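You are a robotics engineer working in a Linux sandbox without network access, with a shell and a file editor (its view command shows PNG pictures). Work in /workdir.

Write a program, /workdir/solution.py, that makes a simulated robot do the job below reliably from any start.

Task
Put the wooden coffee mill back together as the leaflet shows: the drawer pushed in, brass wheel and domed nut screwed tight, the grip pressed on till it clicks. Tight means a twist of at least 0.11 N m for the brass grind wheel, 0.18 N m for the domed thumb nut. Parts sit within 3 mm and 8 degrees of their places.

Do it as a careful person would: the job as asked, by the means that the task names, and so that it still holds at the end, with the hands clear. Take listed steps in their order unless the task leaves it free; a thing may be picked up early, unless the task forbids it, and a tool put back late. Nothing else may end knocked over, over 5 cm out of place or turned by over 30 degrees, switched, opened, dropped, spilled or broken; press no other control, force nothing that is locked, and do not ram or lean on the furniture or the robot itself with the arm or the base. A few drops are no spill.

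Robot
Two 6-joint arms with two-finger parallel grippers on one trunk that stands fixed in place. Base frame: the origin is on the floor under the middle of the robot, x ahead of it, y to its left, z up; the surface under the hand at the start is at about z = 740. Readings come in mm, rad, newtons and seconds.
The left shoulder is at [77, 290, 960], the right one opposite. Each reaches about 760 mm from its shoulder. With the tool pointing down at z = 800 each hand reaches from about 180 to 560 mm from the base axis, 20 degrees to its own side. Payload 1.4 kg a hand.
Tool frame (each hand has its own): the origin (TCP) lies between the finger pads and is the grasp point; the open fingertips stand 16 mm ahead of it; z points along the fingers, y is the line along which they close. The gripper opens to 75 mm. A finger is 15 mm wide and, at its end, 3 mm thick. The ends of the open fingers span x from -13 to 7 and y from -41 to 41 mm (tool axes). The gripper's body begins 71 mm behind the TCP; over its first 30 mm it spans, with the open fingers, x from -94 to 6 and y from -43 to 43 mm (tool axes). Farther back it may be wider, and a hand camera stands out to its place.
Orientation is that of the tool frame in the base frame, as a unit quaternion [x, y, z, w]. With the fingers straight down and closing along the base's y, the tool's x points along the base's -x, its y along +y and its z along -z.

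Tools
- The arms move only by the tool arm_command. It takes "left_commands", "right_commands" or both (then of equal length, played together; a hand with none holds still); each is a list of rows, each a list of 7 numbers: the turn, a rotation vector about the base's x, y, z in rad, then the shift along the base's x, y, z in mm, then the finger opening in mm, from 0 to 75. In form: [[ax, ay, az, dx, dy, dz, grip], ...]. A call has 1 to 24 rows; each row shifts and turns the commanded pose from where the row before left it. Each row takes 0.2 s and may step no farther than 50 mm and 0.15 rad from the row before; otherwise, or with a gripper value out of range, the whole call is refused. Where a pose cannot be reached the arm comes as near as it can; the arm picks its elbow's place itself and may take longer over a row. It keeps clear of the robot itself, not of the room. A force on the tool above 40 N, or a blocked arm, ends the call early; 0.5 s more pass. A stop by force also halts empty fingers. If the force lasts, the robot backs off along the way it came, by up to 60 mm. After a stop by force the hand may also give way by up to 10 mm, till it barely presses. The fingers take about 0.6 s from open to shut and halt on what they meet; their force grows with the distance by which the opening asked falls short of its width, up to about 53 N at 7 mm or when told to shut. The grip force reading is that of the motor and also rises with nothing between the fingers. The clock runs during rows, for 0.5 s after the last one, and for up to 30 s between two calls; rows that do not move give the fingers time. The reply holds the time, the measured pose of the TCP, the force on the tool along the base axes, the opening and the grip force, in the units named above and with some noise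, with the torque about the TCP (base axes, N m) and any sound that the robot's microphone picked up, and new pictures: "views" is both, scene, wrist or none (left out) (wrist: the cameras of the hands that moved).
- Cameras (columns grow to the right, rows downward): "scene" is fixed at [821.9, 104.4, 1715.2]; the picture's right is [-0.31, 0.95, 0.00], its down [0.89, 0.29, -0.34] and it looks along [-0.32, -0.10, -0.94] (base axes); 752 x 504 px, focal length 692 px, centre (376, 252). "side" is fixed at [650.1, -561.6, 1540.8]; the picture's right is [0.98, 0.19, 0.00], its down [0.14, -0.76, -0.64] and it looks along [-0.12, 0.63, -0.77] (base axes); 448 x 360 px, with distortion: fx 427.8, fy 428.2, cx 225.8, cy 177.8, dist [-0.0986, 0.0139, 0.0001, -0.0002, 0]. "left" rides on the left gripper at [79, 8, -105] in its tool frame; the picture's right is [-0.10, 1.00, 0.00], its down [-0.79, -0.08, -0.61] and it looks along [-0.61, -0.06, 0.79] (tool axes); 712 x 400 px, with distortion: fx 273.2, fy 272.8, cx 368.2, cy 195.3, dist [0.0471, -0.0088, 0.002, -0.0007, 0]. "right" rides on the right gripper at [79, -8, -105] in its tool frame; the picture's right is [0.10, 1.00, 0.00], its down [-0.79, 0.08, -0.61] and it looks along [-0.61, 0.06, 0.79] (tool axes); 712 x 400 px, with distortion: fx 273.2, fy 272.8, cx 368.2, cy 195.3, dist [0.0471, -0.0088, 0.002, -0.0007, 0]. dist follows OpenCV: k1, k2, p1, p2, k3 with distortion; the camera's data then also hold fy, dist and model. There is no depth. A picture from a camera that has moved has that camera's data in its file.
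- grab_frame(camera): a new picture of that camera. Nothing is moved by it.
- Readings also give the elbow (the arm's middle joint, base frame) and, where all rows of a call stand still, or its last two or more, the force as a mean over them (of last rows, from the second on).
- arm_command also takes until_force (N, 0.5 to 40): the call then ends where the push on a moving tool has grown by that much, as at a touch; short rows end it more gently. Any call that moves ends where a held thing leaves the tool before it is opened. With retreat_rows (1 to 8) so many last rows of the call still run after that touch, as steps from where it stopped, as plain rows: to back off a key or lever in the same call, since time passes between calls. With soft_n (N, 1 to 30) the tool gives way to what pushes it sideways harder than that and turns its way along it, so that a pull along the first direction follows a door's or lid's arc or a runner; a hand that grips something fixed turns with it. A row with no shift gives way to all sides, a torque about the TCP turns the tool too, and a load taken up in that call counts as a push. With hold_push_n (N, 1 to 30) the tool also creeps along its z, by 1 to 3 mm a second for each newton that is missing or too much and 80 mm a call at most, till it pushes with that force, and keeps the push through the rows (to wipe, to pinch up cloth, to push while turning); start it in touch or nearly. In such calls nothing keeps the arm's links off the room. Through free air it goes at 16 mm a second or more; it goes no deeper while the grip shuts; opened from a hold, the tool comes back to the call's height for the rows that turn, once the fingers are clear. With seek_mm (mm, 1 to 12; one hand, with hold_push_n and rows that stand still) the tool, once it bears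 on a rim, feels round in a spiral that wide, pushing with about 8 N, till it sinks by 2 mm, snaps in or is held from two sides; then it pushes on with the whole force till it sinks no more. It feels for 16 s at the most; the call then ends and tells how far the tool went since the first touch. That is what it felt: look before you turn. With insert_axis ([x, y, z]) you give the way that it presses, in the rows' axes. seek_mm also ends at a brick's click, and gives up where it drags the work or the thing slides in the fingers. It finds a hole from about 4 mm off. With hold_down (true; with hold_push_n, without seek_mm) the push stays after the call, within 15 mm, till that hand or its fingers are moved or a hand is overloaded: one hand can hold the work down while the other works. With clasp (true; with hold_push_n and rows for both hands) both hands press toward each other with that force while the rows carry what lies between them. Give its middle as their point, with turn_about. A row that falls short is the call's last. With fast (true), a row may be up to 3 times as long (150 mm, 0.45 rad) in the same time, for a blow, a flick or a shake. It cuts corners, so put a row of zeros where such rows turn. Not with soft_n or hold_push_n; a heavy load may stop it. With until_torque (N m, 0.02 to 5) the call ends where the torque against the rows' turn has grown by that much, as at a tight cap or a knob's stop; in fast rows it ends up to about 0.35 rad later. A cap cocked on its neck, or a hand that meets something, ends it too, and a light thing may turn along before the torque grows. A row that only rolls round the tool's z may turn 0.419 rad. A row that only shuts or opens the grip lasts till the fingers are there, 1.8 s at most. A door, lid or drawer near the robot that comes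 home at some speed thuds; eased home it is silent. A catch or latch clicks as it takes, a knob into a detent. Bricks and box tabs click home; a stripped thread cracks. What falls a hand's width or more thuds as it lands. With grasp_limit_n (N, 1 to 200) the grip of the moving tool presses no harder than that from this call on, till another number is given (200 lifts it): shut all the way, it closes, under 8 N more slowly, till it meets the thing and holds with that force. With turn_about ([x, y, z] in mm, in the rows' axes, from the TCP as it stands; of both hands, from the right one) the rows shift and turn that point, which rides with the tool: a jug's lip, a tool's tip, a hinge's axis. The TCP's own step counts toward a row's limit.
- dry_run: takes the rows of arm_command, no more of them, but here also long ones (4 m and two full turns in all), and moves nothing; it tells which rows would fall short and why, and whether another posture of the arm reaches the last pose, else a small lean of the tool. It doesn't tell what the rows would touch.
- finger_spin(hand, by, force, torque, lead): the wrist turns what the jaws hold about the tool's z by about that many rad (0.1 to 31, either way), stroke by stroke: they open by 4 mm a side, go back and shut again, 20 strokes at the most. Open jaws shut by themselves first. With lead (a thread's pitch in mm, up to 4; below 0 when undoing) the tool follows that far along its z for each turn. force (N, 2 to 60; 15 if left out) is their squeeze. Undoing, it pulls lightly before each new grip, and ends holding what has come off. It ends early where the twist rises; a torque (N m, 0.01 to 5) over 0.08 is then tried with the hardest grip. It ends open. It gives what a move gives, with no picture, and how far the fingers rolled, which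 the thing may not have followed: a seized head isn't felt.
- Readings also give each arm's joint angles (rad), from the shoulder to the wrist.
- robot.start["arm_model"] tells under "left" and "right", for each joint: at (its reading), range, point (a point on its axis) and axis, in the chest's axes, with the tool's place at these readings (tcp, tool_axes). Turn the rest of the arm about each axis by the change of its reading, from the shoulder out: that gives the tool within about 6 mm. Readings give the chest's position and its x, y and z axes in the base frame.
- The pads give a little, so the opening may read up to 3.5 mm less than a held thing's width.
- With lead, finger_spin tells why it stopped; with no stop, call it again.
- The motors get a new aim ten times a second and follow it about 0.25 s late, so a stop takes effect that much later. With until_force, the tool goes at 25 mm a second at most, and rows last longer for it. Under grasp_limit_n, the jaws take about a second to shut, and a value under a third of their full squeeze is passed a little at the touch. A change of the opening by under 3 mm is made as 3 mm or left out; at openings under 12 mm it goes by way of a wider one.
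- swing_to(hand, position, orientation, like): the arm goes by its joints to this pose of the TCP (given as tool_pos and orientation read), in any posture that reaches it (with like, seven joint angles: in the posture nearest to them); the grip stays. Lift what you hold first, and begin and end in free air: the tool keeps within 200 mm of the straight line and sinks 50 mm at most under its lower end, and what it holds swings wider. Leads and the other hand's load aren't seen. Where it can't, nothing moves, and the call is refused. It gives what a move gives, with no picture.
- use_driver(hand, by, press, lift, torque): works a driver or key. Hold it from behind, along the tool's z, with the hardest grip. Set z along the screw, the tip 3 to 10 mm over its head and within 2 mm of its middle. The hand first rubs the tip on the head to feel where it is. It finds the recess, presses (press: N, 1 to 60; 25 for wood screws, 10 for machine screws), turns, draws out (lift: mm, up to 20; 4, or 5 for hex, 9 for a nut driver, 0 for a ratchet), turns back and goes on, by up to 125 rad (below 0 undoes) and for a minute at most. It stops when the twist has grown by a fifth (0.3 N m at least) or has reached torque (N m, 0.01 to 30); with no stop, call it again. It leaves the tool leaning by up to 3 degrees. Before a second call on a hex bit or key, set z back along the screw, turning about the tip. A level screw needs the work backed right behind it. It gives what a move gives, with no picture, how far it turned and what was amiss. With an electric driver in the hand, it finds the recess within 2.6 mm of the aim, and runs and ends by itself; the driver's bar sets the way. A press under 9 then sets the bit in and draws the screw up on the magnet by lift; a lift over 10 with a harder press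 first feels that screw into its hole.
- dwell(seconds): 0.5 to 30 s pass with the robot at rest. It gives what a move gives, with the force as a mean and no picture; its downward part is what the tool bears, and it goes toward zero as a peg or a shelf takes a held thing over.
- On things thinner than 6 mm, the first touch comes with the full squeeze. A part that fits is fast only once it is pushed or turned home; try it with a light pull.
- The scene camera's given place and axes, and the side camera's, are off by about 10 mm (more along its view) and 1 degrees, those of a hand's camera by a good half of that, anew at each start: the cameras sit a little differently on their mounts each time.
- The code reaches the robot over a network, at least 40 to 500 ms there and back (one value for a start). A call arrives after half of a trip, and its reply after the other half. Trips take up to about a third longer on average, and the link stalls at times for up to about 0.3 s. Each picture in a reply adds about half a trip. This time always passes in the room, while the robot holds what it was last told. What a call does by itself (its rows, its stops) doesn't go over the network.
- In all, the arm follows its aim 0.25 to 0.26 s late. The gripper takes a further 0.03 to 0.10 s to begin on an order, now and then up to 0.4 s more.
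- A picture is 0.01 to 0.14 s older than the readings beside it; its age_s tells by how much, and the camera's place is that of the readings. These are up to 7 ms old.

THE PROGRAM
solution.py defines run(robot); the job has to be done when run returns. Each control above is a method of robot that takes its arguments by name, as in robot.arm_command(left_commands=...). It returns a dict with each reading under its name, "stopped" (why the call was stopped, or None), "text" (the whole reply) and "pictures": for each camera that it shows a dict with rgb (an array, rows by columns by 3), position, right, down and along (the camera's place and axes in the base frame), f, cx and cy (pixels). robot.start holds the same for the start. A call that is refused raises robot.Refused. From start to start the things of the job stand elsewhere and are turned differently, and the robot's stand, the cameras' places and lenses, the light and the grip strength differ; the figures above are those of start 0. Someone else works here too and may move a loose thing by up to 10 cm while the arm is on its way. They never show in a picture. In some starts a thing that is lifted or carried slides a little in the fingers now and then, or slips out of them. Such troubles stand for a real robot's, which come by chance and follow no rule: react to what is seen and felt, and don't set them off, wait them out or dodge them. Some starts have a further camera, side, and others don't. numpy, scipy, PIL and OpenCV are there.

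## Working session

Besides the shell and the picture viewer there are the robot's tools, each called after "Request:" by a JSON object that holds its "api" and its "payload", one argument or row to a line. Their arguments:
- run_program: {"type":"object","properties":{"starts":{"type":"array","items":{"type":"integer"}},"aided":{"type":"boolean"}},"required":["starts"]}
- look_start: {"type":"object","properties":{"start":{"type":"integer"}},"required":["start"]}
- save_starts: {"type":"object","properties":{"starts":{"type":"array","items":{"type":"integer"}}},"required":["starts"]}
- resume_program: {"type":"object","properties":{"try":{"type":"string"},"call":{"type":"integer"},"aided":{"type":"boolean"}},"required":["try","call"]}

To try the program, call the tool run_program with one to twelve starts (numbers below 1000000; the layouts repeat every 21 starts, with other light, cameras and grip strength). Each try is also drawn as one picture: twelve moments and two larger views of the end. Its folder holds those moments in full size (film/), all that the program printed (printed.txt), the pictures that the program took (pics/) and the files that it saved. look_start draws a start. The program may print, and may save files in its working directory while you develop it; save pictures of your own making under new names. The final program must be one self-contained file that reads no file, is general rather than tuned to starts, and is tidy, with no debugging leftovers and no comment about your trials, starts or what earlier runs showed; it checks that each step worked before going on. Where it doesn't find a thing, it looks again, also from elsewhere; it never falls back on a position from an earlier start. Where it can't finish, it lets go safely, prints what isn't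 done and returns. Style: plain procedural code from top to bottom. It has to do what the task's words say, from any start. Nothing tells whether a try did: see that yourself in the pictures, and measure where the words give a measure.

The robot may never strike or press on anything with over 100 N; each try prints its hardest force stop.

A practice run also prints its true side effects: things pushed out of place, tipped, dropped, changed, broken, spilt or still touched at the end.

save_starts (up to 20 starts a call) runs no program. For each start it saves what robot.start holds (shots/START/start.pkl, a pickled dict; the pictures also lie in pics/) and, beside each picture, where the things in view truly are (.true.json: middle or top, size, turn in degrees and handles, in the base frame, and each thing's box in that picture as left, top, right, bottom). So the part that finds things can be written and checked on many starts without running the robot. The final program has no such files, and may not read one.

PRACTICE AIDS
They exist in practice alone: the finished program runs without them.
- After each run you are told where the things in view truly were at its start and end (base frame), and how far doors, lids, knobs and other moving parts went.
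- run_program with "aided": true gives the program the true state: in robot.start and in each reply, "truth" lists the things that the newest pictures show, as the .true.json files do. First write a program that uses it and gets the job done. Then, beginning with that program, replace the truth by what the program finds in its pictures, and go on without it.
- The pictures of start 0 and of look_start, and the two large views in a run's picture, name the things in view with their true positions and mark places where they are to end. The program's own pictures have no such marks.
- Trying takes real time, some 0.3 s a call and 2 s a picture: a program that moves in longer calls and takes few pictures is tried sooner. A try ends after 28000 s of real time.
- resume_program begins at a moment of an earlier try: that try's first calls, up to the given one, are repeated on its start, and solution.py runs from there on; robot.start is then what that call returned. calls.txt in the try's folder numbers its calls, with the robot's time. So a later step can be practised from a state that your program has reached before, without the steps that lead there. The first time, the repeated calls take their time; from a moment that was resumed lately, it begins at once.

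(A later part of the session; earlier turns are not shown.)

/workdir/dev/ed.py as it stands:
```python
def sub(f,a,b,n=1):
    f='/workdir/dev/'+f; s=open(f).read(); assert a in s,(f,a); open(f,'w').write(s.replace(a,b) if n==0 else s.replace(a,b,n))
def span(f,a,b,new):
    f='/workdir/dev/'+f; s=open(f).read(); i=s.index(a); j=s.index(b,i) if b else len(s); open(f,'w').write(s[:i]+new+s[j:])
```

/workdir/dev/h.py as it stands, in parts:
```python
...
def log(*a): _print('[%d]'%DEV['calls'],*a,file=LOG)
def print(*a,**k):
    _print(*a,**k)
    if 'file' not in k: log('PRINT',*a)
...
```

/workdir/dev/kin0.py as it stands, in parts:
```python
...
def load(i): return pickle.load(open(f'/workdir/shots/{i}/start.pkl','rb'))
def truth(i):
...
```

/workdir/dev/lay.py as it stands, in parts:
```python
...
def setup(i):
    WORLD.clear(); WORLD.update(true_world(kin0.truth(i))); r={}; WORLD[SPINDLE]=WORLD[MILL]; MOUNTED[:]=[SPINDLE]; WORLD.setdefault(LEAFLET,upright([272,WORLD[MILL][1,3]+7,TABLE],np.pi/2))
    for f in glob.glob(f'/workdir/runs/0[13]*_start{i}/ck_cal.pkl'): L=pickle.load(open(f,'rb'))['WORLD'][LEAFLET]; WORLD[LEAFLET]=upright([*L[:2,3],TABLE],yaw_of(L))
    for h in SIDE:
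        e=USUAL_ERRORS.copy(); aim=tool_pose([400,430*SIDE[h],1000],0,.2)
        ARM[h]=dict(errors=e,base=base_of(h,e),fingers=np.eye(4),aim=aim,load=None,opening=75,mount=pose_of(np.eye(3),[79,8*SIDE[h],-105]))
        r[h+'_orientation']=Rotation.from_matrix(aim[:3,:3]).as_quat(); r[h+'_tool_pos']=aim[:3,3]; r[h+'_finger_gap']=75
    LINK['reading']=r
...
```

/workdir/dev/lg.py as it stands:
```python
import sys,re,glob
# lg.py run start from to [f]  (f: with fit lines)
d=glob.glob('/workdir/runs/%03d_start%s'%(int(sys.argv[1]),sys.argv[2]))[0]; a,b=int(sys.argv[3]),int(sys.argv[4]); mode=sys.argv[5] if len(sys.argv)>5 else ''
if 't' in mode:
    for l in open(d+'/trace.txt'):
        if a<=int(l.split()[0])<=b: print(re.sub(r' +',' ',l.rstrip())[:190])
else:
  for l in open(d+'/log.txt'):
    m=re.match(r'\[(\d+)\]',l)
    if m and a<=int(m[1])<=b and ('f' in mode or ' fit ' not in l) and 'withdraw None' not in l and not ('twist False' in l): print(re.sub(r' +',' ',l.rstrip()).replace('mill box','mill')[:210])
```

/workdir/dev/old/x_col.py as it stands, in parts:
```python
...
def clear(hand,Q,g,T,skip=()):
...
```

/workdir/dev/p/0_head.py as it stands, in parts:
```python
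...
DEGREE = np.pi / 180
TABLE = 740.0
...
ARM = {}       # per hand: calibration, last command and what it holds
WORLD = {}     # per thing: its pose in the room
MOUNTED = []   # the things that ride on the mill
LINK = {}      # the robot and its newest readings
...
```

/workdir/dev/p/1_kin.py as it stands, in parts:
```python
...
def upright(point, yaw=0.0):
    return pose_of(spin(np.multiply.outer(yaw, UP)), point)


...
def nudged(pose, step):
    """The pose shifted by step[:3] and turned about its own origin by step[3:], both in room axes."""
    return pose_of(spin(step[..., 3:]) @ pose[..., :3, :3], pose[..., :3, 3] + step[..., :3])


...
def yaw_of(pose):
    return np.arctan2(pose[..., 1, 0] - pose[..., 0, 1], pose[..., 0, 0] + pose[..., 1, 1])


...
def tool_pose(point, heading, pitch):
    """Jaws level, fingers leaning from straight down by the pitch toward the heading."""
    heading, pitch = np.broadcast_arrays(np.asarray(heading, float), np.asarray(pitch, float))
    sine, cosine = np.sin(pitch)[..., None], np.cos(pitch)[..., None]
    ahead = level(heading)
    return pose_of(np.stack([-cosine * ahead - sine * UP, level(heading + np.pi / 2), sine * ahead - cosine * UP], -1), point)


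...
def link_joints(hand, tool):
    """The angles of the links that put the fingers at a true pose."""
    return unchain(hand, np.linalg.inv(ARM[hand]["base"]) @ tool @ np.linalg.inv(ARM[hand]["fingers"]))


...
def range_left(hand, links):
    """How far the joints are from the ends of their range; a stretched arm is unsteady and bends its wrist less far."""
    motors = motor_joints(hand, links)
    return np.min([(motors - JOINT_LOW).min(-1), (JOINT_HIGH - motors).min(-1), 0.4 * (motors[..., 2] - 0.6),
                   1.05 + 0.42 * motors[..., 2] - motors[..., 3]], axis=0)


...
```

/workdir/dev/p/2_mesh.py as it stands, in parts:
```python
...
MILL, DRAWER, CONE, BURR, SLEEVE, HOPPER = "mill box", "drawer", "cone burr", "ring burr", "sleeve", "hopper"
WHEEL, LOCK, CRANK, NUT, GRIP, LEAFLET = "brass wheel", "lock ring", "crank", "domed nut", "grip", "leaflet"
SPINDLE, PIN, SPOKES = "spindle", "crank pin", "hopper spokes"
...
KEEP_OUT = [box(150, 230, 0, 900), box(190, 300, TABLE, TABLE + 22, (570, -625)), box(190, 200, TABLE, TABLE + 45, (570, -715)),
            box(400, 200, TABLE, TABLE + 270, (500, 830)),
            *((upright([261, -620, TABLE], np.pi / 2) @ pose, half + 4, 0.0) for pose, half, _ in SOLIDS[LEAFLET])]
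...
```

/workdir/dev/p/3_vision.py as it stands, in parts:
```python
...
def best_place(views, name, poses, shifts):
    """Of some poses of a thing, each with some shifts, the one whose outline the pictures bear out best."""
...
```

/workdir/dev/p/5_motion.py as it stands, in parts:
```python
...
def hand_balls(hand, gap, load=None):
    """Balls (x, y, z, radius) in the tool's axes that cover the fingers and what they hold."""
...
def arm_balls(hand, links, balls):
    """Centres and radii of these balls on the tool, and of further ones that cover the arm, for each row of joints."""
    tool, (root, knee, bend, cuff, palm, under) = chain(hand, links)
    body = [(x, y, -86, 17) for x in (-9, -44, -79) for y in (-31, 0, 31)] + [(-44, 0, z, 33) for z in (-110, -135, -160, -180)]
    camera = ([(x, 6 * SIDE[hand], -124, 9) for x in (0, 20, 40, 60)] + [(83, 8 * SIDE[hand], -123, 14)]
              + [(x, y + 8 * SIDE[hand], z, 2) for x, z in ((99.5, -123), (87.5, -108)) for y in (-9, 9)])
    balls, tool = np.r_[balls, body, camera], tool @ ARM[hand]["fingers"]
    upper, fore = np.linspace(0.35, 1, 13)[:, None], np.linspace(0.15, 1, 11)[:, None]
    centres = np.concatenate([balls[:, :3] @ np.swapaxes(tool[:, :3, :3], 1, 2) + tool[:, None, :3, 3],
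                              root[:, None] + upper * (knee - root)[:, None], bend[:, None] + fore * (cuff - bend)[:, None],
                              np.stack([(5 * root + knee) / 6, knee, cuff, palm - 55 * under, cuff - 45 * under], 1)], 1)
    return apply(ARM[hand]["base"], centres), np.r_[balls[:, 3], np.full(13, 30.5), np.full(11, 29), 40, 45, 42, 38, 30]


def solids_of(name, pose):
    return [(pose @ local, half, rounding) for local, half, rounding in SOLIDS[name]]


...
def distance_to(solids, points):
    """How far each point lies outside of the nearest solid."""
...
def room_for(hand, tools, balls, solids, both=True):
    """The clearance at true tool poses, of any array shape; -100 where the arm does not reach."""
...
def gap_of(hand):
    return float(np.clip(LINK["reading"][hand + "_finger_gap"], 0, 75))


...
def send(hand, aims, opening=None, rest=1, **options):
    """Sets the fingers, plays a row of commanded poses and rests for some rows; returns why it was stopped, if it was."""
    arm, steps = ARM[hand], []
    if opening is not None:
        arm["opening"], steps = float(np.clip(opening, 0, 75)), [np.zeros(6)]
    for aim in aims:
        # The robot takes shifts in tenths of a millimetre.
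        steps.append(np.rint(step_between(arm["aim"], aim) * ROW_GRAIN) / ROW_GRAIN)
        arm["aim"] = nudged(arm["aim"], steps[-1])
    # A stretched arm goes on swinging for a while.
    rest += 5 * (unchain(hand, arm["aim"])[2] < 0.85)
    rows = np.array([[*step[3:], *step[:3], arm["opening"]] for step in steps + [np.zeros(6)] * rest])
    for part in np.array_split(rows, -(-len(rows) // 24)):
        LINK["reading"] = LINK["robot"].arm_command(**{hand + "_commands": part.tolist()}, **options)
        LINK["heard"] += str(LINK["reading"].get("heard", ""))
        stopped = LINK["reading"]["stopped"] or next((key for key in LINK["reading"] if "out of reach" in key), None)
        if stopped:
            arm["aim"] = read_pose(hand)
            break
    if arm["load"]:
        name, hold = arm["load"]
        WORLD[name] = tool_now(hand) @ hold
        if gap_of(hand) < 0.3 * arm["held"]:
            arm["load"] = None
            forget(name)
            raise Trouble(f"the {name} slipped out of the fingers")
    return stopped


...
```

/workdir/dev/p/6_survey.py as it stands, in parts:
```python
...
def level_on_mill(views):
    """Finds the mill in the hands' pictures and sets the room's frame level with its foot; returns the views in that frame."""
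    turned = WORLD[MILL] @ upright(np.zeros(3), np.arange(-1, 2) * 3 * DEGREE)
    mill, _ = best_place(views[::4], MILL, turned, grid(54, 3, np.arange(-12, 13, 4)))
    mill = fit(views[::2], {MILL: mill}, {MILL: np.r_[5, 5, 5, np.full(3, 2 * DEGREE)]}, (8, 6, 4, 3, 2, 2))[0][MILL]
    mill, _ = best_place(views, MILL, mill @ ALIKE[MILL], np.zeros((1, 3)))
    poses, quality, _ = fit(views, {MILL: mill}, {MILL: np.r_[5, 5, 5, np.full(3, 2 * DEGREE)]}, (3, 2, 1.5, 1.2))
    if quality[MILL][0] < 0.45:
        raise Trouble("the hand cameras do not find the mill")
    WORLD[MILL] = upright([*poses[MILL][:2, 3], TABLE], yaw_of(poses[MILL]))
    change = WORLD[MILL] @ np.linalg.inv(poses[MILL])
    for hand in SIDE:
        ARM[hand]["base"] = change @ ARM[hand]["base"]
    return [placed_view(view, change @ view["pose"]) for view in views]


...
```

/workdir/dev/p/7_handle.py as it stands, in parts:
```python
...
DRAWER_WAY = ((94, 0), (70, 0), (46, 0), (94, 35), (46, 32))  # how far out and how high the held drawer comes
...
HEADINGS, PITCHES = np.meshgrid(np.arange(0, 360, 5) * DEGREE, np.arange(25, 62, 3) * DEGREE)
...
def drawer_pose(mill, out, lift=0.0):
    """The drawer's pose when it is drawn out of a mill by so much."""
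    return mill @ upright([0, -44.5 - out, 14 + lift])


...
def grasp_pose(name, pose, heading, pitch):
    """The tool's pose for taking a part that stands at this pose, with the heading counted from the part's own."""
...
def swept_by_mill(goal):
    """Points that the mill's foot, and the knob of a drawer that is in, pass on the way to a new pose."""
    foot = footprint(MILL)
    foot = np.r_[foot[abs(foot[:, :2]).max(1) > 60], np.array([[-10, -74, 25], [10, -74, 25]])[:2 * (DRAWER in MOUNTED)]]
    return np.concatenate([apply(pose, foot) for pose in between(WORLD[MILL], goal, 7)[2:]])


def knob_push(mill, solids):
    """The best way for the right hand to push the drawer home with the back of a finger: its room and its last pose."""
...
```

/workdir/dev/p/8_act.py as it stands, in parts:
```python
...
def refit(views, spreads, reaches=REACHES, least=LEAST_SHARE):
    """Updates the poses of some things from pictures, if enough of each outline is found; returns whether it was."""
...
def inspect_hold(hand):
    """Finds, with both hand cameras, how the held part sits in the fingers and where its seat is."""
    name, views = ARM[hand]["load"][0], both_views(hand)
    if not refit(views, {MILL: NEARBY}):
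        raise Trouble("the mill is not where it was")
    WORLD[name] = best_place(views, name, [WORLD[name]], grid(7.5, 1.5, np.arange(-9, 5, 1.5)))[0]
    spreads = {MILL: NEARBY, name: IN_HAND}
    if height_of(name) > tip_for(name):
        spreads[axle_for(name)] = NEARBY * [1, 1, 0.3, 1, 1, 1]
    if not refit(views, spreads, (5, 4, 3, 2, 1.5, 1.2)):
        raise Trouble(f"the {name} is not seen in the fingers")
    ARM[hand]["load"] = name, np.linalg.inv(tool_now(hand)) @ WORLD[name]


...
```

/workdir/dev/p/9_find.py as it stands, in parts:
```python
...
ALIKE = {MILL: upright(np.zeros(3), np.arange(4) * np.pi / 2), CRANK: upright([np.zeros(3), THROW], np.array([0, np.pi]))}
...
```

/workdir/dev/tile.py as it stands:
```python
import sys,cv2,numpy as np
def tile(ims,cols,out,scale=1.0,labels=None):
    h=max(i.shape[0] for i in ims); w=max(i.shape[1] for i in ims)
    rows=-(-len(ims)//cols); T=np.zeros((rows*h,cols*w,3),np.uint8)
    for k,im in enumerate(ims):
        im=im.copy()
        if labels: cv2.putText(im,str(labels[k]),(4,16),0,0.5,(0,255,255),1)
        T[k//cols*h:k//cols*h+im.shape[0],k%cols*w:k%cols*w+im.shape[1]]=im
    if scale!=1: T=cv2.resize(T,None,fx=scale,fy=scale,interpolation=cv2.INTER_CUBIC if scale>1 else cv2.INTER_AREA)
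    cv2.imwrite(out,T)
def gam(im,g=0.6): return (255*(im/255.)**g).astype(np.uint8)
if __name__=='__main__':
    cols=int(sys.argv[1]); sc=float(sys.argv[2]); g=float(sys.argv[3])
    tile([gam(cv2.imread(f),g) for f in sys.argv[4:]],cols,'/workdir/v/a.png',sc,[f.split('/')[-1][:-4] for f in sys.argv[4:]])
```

```bash
cd /workdir/dev; cat core.py; cat > e1.py <<'E'
from ed import *
sub('p/5_motion.py','''    body = [(x, y, -86, 17) for x in (-9, -44, -79) for y in (-31, 0, 31)] + [(-44, 0, z, 33) for z in (-110, -135, -160, -180)]
''','''    body = ([(x, 0, -72, 10) for x in (-20, -36, -52)] + [(x, y, -86, 17) for x in (-9, -44, -79) for y in (-31, 0, 31)]
            + [(-44, 0, z, 33) for z in (-110, -135, -160, -180)])
''')
sub('p/5_motion.py','if gap_of(hand) < 0.3 * arm["held"]:','if gap_of(hand) < arm["held"] - 4:')
sub('p/8_act.py','''    if not refit(views, spreads, (5, 4, 3, 2, 1.5, 1.2)):
        raise''','''    if not refit(views, spreads, (5, 4, 3, 2, 1.5, 1.2), 0.45):
        raise''')
E
PYTHONPATH=. python3 e1.py
cat > t50.py <<'E'
from lay import *
import time
def load_ck(f):
    c=pickle.load(open(f,'rb')); ARM.update(c['ARM']); WORLD.clear(); WORLD.update(c['WORLD']); LINK.update(c['LINK']); LINK['reading']=c['reading']; MOUNTED[:]=c['MOUNTED']; return c
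if __name__=='__main__':
    load_ck('/workdir/runs/047_start11/ck_cal.pkl')
    for n in WORLD: print(n,WORLD[n][:3,3],round(np.degrees(yaw_of(WORLD[n]))))
    start=WORLD[MILL]; fixed=KEEP_OUT+solids_of(LEAFLET,WORLD[LEAFLET]); pitches=PITCHES[2:11,0]
    out=[]
    for x in range(-45,76,15):
      for y in range(-45,61,15):
        for turn in range(0,-90,-8):
            mill=nudged(start,np.array([x,y,0,0,0,turn*DEGREE]))
            tools=np.array([grasp_pose(DRAWER,drawer_pose(mill,o,l),0,pitches) for o,l in DRAWER_WAY])
            rl=range_left('right',link_joints('right',tools)).min(0).max()
            if rl<0.02: continue
            sw=distance_to(fixed,swept_by_mill(mill)).min()
            solids,balls=fixed+solids_of(MILL,mill)+solids_of(SPINDLE,mill),hand_balls('right',41)
            room=room_for('right',tools,balls,solids,False).min(0).max(); pr=knob_push(mill,solids)[0]
            out.append((min(room,pr,sw-3),x,y,turn,rl,sw,room,pr))
    for o in sorted(out)[::-1][:14]: print(np.array(o))
E
python3 t50.py; grep -h "hold\|fit 2" ../runs/047_start{1,3,5,9,12,15}/log.txt | grep -B1 " hold " | grep "fit 2" | sed 's/.*\] [0-9.]* \([a-z ]*\) \([01]\.[0-9]*\)\/\([0-9]*\) d.*spindle.*/\1 \2/; s/.*\] [0-9.]* \(grip\) \([01]\.[0-9]*\).*/\1 \2/' | cut -c1-40 | sort | awk '{printf "%s; ",$0}'
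```

```text
import glob,os,pickle,sys,time,json
def load_core(G,names=None):
    for f in sorted(glob.glob('/workdir/dev/p/*.py')):
        if names is None or os.path.basename(f)[0] in names: exec(compile(open(f).read(),f,'exec'),G)
mill box [460.1 -21.8 740. ] -88
leaflet [277.3 -23.7 743.4] 88
hopper [ 444.8 -264.3  740.2] 90
drawer [ 637.6 -169.9  740.3] 14
ring burr [ 422.4 -174.4  740.3] 0
crank [564.4 116.5 740.8] 89
brass wheel [437.6 122.7 740.6] 0
lock ring [472.6 230.1 740.5] 0
grip [716.9 131.6 740.8] 0
cone burr [ 500.6 -137.5  740.2] 0
domed nut [566.4  31.6 740.6] 0
sleeve [ 512.5 -214.7  740. ] 0
spindle [460.1 -21.8 740. ] -88
[224]    fit 2  mill box 0.75/1176 d[-0.; [226]    fit 2  mill box 0.67/1242 d[0.2; [236]    fit 2  mill box 0.67/1252 d[-0.; [246]    fit 2  mill box 0.66/1238 d[ 0.; [256]    fit 2  mill box 0.70/1207 d[-0.; brass wheel 0.87; brass wheel 0.93; brass wheel 0.94; brass wheel 0.94; brass wheel 0.95; brass wheel 0.96; cone burr 0.89; cone burr 0.92; cone burr 0.94; cone burr 0.95; cone burr 0.95; cone burr 0.96; crank 0.70; crank 0.74; crank 0.75; crank 0.76; crank 0.80; crank 0.81; crank 0.84; crank 0.84; domed nut 0.90; domed nut 0.94; domed nut 0.95; domed nut 0.96; domed nut 0.96; domed nut 0.98; grip 0.72; grip 0.76; grip 0.79; grip 0.81; grip 0.82; grip 0.87; hopper 0.67; hopper 0.74; hopper 0.77; hopper 0.80; hopper 0.82; hopper 0.82; lock ring 0.94; lock ring 0.95; lock ring 0.95; lock ring 0.95; lock ring 0.97; lock ring 0.99; ring burr 0.85; ring burr 0.85; ring burr 0.86; ring burr 0.92; ring burr 0.93; ring burr 0.95; ring burr 0.97; sleeve 0.79; sleeve 0.80; sleeve 0.85; sleeve 0.92; sleeve 0.94; sleeve 1.00; 
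```

```bash
cd /workdir/dev; python3 -c "
import kin0
print([ (i,kin0.truth(i)['table mill box']['yaw']) for i in range(20)])"; python3 lg.py 47 11 0 100 f | cut -c1-150 | head -12; python3 tile.py 2 1.2 0.7 ../runs/047_start11/pics/{006_scene,0[12][16]_left,06[14]_right}.png
```

```text
[(0, 102.0), (1, 87.0), (2, 80.0), (3, 84.0), (4, 95.0), (5, 79.0), (6, 98.0), (7, 103.0), (8, 100.0), (9, 82.0), (10, 101.0), (11, 92.0), (12, 94.0), (13, 79.0), (14, 83.0), (15, 105.0), (16, 79.0), (17, 85.0), (18, 84.0), (19, 97.0)]
[75] fit 17 mill 0.92/8715 d[ 0.7 -0.1 1.6] 1.0
[75] fit 34 mill 0.81/17254 d[-0. -0. 0.1] 0.0
[76] fit 34 leaflet 0.69/4280 d[-2.1 -2.4 2. ] 1.7
[76] fit 18 mill 0.81/9024 d[-0. -0.1 -0. ] 0.0 leaflet 0.75/2581 d[ 0.1 -0.4 0.5] 0.4
[76] fit 9 hopper 0.74/1818 d[ 0.1 -0.8 0.2] 5.5
[76] located hopper True [ 444.9 -264.7 740.2]
[76] fit 9 drawer 0.72/2176 d[-0.3 0.6 0.4] 1.9
[76] fit 9 drawer 0.53/2278 d[-1.8 -0.8 0.7] 1.0
[76] located drawer True [ 637.7 -170. 740.4]
[76] fit 9 ring burr 0.89/860 d[0.6 0.2 0.2] 0.0
[76] located ring burr True [ 422.4 -174.2 740.2]
[76] fit 9 crank 0.94/815 d[-0.9 0.8 0.7] 1.1[ WARN:0@0.091] global loadsave.cpp:275 findDecoder imread_('../runs/047_start11/pics/06[14]_right.png'): can't open/read file: check file path/integrity
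Traceback (most recent call last):
  File "/workdir/dev/tile.py", line 14, in <module>
    tile([gam(cv2.imread(f),g) for f in sys.argv[4:]],cols,'/workdir/v/a.png',sc,[f.split('/')[-1][:-4] for f in sys.argv[4:]])
          ~~~^^^^^^^^^^^^^^^^^
  File "/workdir/dev/tile.py", line 11, in gam
    def gam(im,g=0.6): return (255*(im/255.)**g).astype(np.uint8)
                                    ~~^~~~~
TypeError: unsupported operand type(s) for /: 'NoneType' and 'float'
```

View /workdir/v/a.png

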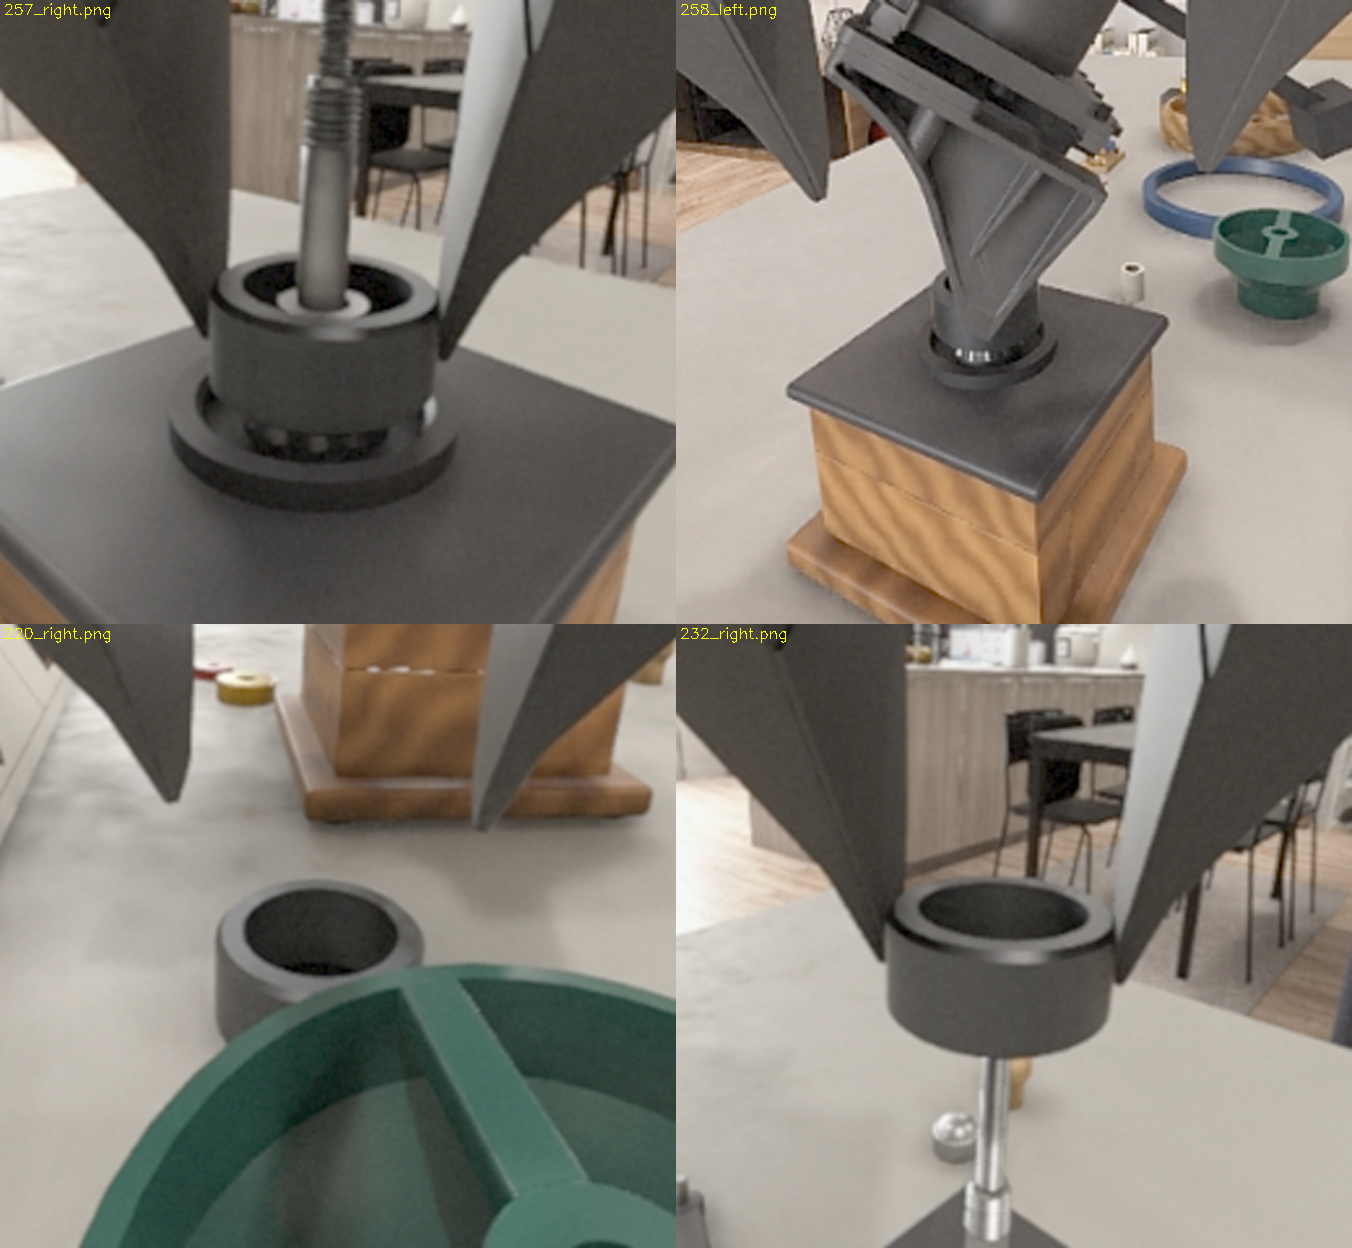

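```bash
cd /workdir/dev; cat > e1.py <<'E'
from ed import *
sub('p/6_survey.py','''    mill, _ = best_place(views, MILL, mill @ ALIKE[MILL], np.zeros((1, 3)))
''','')
E
PYTHONPATH=. python3 e1.py
cat > t51.py <<'E'
from lay import *
import time
setup(5)
H,P=np.meshgrid(np.arange(0,360,15)*DEGREE,np.arange(-50,66,5)*DEGREE)
print('rows x, cols y: min pitch (count of headings with <=-30) / max pitch')
for x in range(400,801,40):
    s='%d '%x
    for y in range(-300,301,100):
        tools=tool_pose([x,y,TABLE+12],H,P)@upright([0,0,-9]); t=time.time()
        room=room_for('right',tools,hand_balls('right',40),KEEP_OUT+solids_of(LEAFLET,WORLD[LEAFLET]),False); ok=room>5
        s+=' | %4d(%2d) %3d(%2d)'%(np.degrees(P[ok].min()),ok[P[:,0]<-29*DEGREE].any(0).sum(),np.degrees(P[ok].max()),ok[P[:,0]>49*DEGREE].any(0).sum()) if ok.any() else ' |'+' '*17
    print(s)
print(time.time()-t,H.size)
E
python3 t51.py; python3 lg.py 47 7 249 259 f
```

```text
rows x, cols y: min pitch (count of headings with <=-30) / max pitch
400  |  -45( 2)  45( 0) |  -35( 3)  29( 0) |  -35( 1)   0( 0) |  -45( 2)  50( 2) |  -20( 0)  50( 3) |   35( 0)  50( 1) |                 
440  |  -45( 4)  50( 1) |  -35( 7)  50( 3) |  -45( 4)  50( 4) |  -45( 1)  50( 4) |   20( 0)  50( 3) |   40( 0)  50( 1) |                 
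480  |  -45( 4)  50( 2) |  -45( 7)  50( 4) |  -45( 5)  50( 5) |  -45( 1)  50( 4) |   29( 0)  50( 3) |   50( 0)  50( 1) |                 
520  |  -45( 3)  50( 2) |  -45( 5)  50( 4) |  -45( 3)  50( 6) |  -45( 2)  50( 6) |   40( 0)  50( 4) |                  |                 
560  |  -45( 3)  50( 1) |  -45( 3)  50( 7) |  -45( 1)  50(10) |  -45( 1)  50( 7) |   50( 0)  50( 2) |                  |                 
600  |  -45( 2)  50( 1) |  -35( 1)  50( 6) |   25( 0)  50( 8) |   45( 0)  50( 5) |                  |                  |                 
640  |  -45( 1) -25( 0) |   25( 0)  50( 6) |   35( 0)  50( 5) |                  |                  |                  |                 
680  |                  |   35( 0)  50( 5) |   45( 0)  50( 3) |                  |                  |                  |                 
720  |                  |   45( 0)  50( 4) |                  |                  |                  |                  |                 
760  |                  |                  |                  |                  |                  |                  |                 
800  |                  |                  |                  |                  |                  |                  |                 
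0.0026950836181640625 576
[250] fit 9 sleeve 0.48/185 d[-0.6 0.1 -0.1] 0.0
[250] fit 9 sleeve 0.56/43 d[ 0.4 0.1 -0. ] 0.0
[250] fit 9 sleeve 0.21/120 d[-1.6 -2.2 0.1] 0.0
[250] fit 9 sleeve 0.30/118 d[-0.4 1.2 -0. ] 0.0
[250] located sleeve True [ 555.9 -140.8 739.9]
[250] take sleeve right hd 15 p 40 [ 555.9 -140.8 739.9] cpu 67
[252] fit 1 sleeve 0.36/74 d[ 0.2 0.8 -0. ] 0.0
[252] fit 1 sleeve 0.45/82 d[ 4.8 1.6 -2.4] 0.0
[257] shut at [ 8.9 -0.4 20.5]
[259] took sleeve gap 13.8
[259] ease 127
```

```bash
cd /workdir/dev; cat > t52.py <<'E'
import glob,re,collections
S=collections.defaultdict(list)
for f in glob.glob('/workdir/runs/04[27]_start*/log.txt'):
    L=open(f).read().split('\n')
    for a,b in zip(L,L[1:]):
        m=re.match(r'\[(\d+)\] +fit 1 +([a-z ]+) ([\d.]+)/(\d+) d',a); n=re.match(r'\[(\d+)\] +fit 1 +([a-z ]+) ([\d.]+)/(\d+) d',b)
        if m and n and m[1]==n[1] and m[2]==n[2] and a.count('/')==1==b.count('/'): S[m[2]].append((max(float(m[3]),float(n[3])),int(m[4]),f.split('/')[3][2:]+':'+m[1]))
for k,v in S.items(): v.sort(); print(k,len(v),v[:5],'median',v[len(v)//2][:2],'short',sorted(x[1] for x in v)[:4])
E
python3 t52.py; python3 -c "import scipy;print(scipy.__version__)"; grep -n "best_ease\|ALIKE\|width_for" p/*.py | cut -c1-140
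```

```text
mill box 115 [(0.41, 1172, '7_start15:126'), (0.42, 1179, '2_start0:129'), (0.42, 1192, '7_start1:130'), (0.47, 1253, '2_start6:128'), (0.48, 755, '2_start10:138')] median (0.75, 634) short [256, 306, 315, 316]
drawer 26 [(0.23, 524, '2_start8:111'), (0.72, 496, '7_start15:97'), (0.72, 502, '2_start6:98'), (0.78, 374, '7_start3:96'), (0.78, 455, '7_start5:96')] median (0.81, 402) short [369, 372, 374, 381]
cone burr 16 [(0.79, 120, '2_start6:151'), (0.84, 120, '2_start0:155'), (0.89, 103, '2_start13:136'), (0.89, 114, '7_start2:135'), (0.9, 109, '2_start12:145')] median (0.92, 106) short [103, 106, 109, 114]
ring burr 18 [(0.2, 155, '7_start1:277'), (0.71, 197, '7_start2:172'), (0.77, 214, '7_start9:193'), (0.79, 195, '2_start10:193'), (0.82, 198, '7_start1:299')] median (0.88, 192) short [147, 155, 171, 185]
sleeve 19 [(0.0, 0, '7_start3:241'), (0.44, 80, '7_start7:421'), (0.45, 74, '7_start7:252'), (0.46, 72, '7_start7:417'), (0.53, 74, '7_start7:342')] median (0.83, 83) short [0, 9, 38, 64]
hopper 12 [(0.69, 535, '7_start2:250'), (0.69, 561, '2_start0:276'), (0.7, 576, '2_start6:263'), (0.71, 494, '7_start15:263'), (0.72, 518, '2_start10:271')] median (0.74, 518) short [494, 507, 511, 516]
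brass wheel 11 [(0.8, 101, '7_start15:310'), (0.86, 98, '7_start12:291'), (0.88, 103, '2_start13:332'), (0.88, 105, '7_start3:345'), (0.89, 101, '2_start6:303')] median (0.89, 105) short [96, 98, 98, 101]
lock ring 11 [(0.9, 49, '7_start15:400'), (0.97, 73, '2_start0:407'), (0.99, 67, '7_start1:522'), (0.99, 75, '7_start12:388'), (0.99, 78, '7_start3:441')] median (1.0, 66) short [49, 66, 67, 67]
crank 11 [(0.85, 280, '2_start10:447'), (0.87, 138, '2_start8:466'), (0.87, 141, '7_start15:430'), (0.87, 272, '7_start3:474'), (0.88, 244, '7_start12:421')] median (0.88, 267) short [138, 141, 207, 222]
domed nut 11 [(0.83, 87, '7_start15:462'), (0.83, 100, '2_start8:499'), (0.87, 84, '7_start12:463'), (0.88, 62, '2_start0:474'), (0.89, 81, '7_start1:588')] median (0.89, 85) short [62, 81, 81, 84]
grip 12 [(0.9, 103, '7_start1:703'), (0.94, 81, '7_start12:560'), (0.94, 86, '2_start10:591'), (0.94, 104, '2_start8:617'), (0.95, 103, '2_start13:591')] median (0.96, 90) short [80, 81, 84, 85]
1.16.1
p/7_handle.py:108:def best_ease(name, pose, but=()):
p/8_act.py:27:def width_for(name, tool):
p/8_act.py:39:    hold, width = np.linalg.inv(tool) @ WORLD[name], width_for(name, tool)
p/9_find.py:8:ALIKE = {MILL: upright(np.zeros(3), np.arange(4) * np.pi / 2), CRANK: upright([np.zeros(3), THROW], np.array([0, np.pi]))}
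p/9_find.py:80:                pose, _ = best_place(views, name, pose @ ALIKE.get(name, np.eye(4)[None]), grid(span, 1.5))
```

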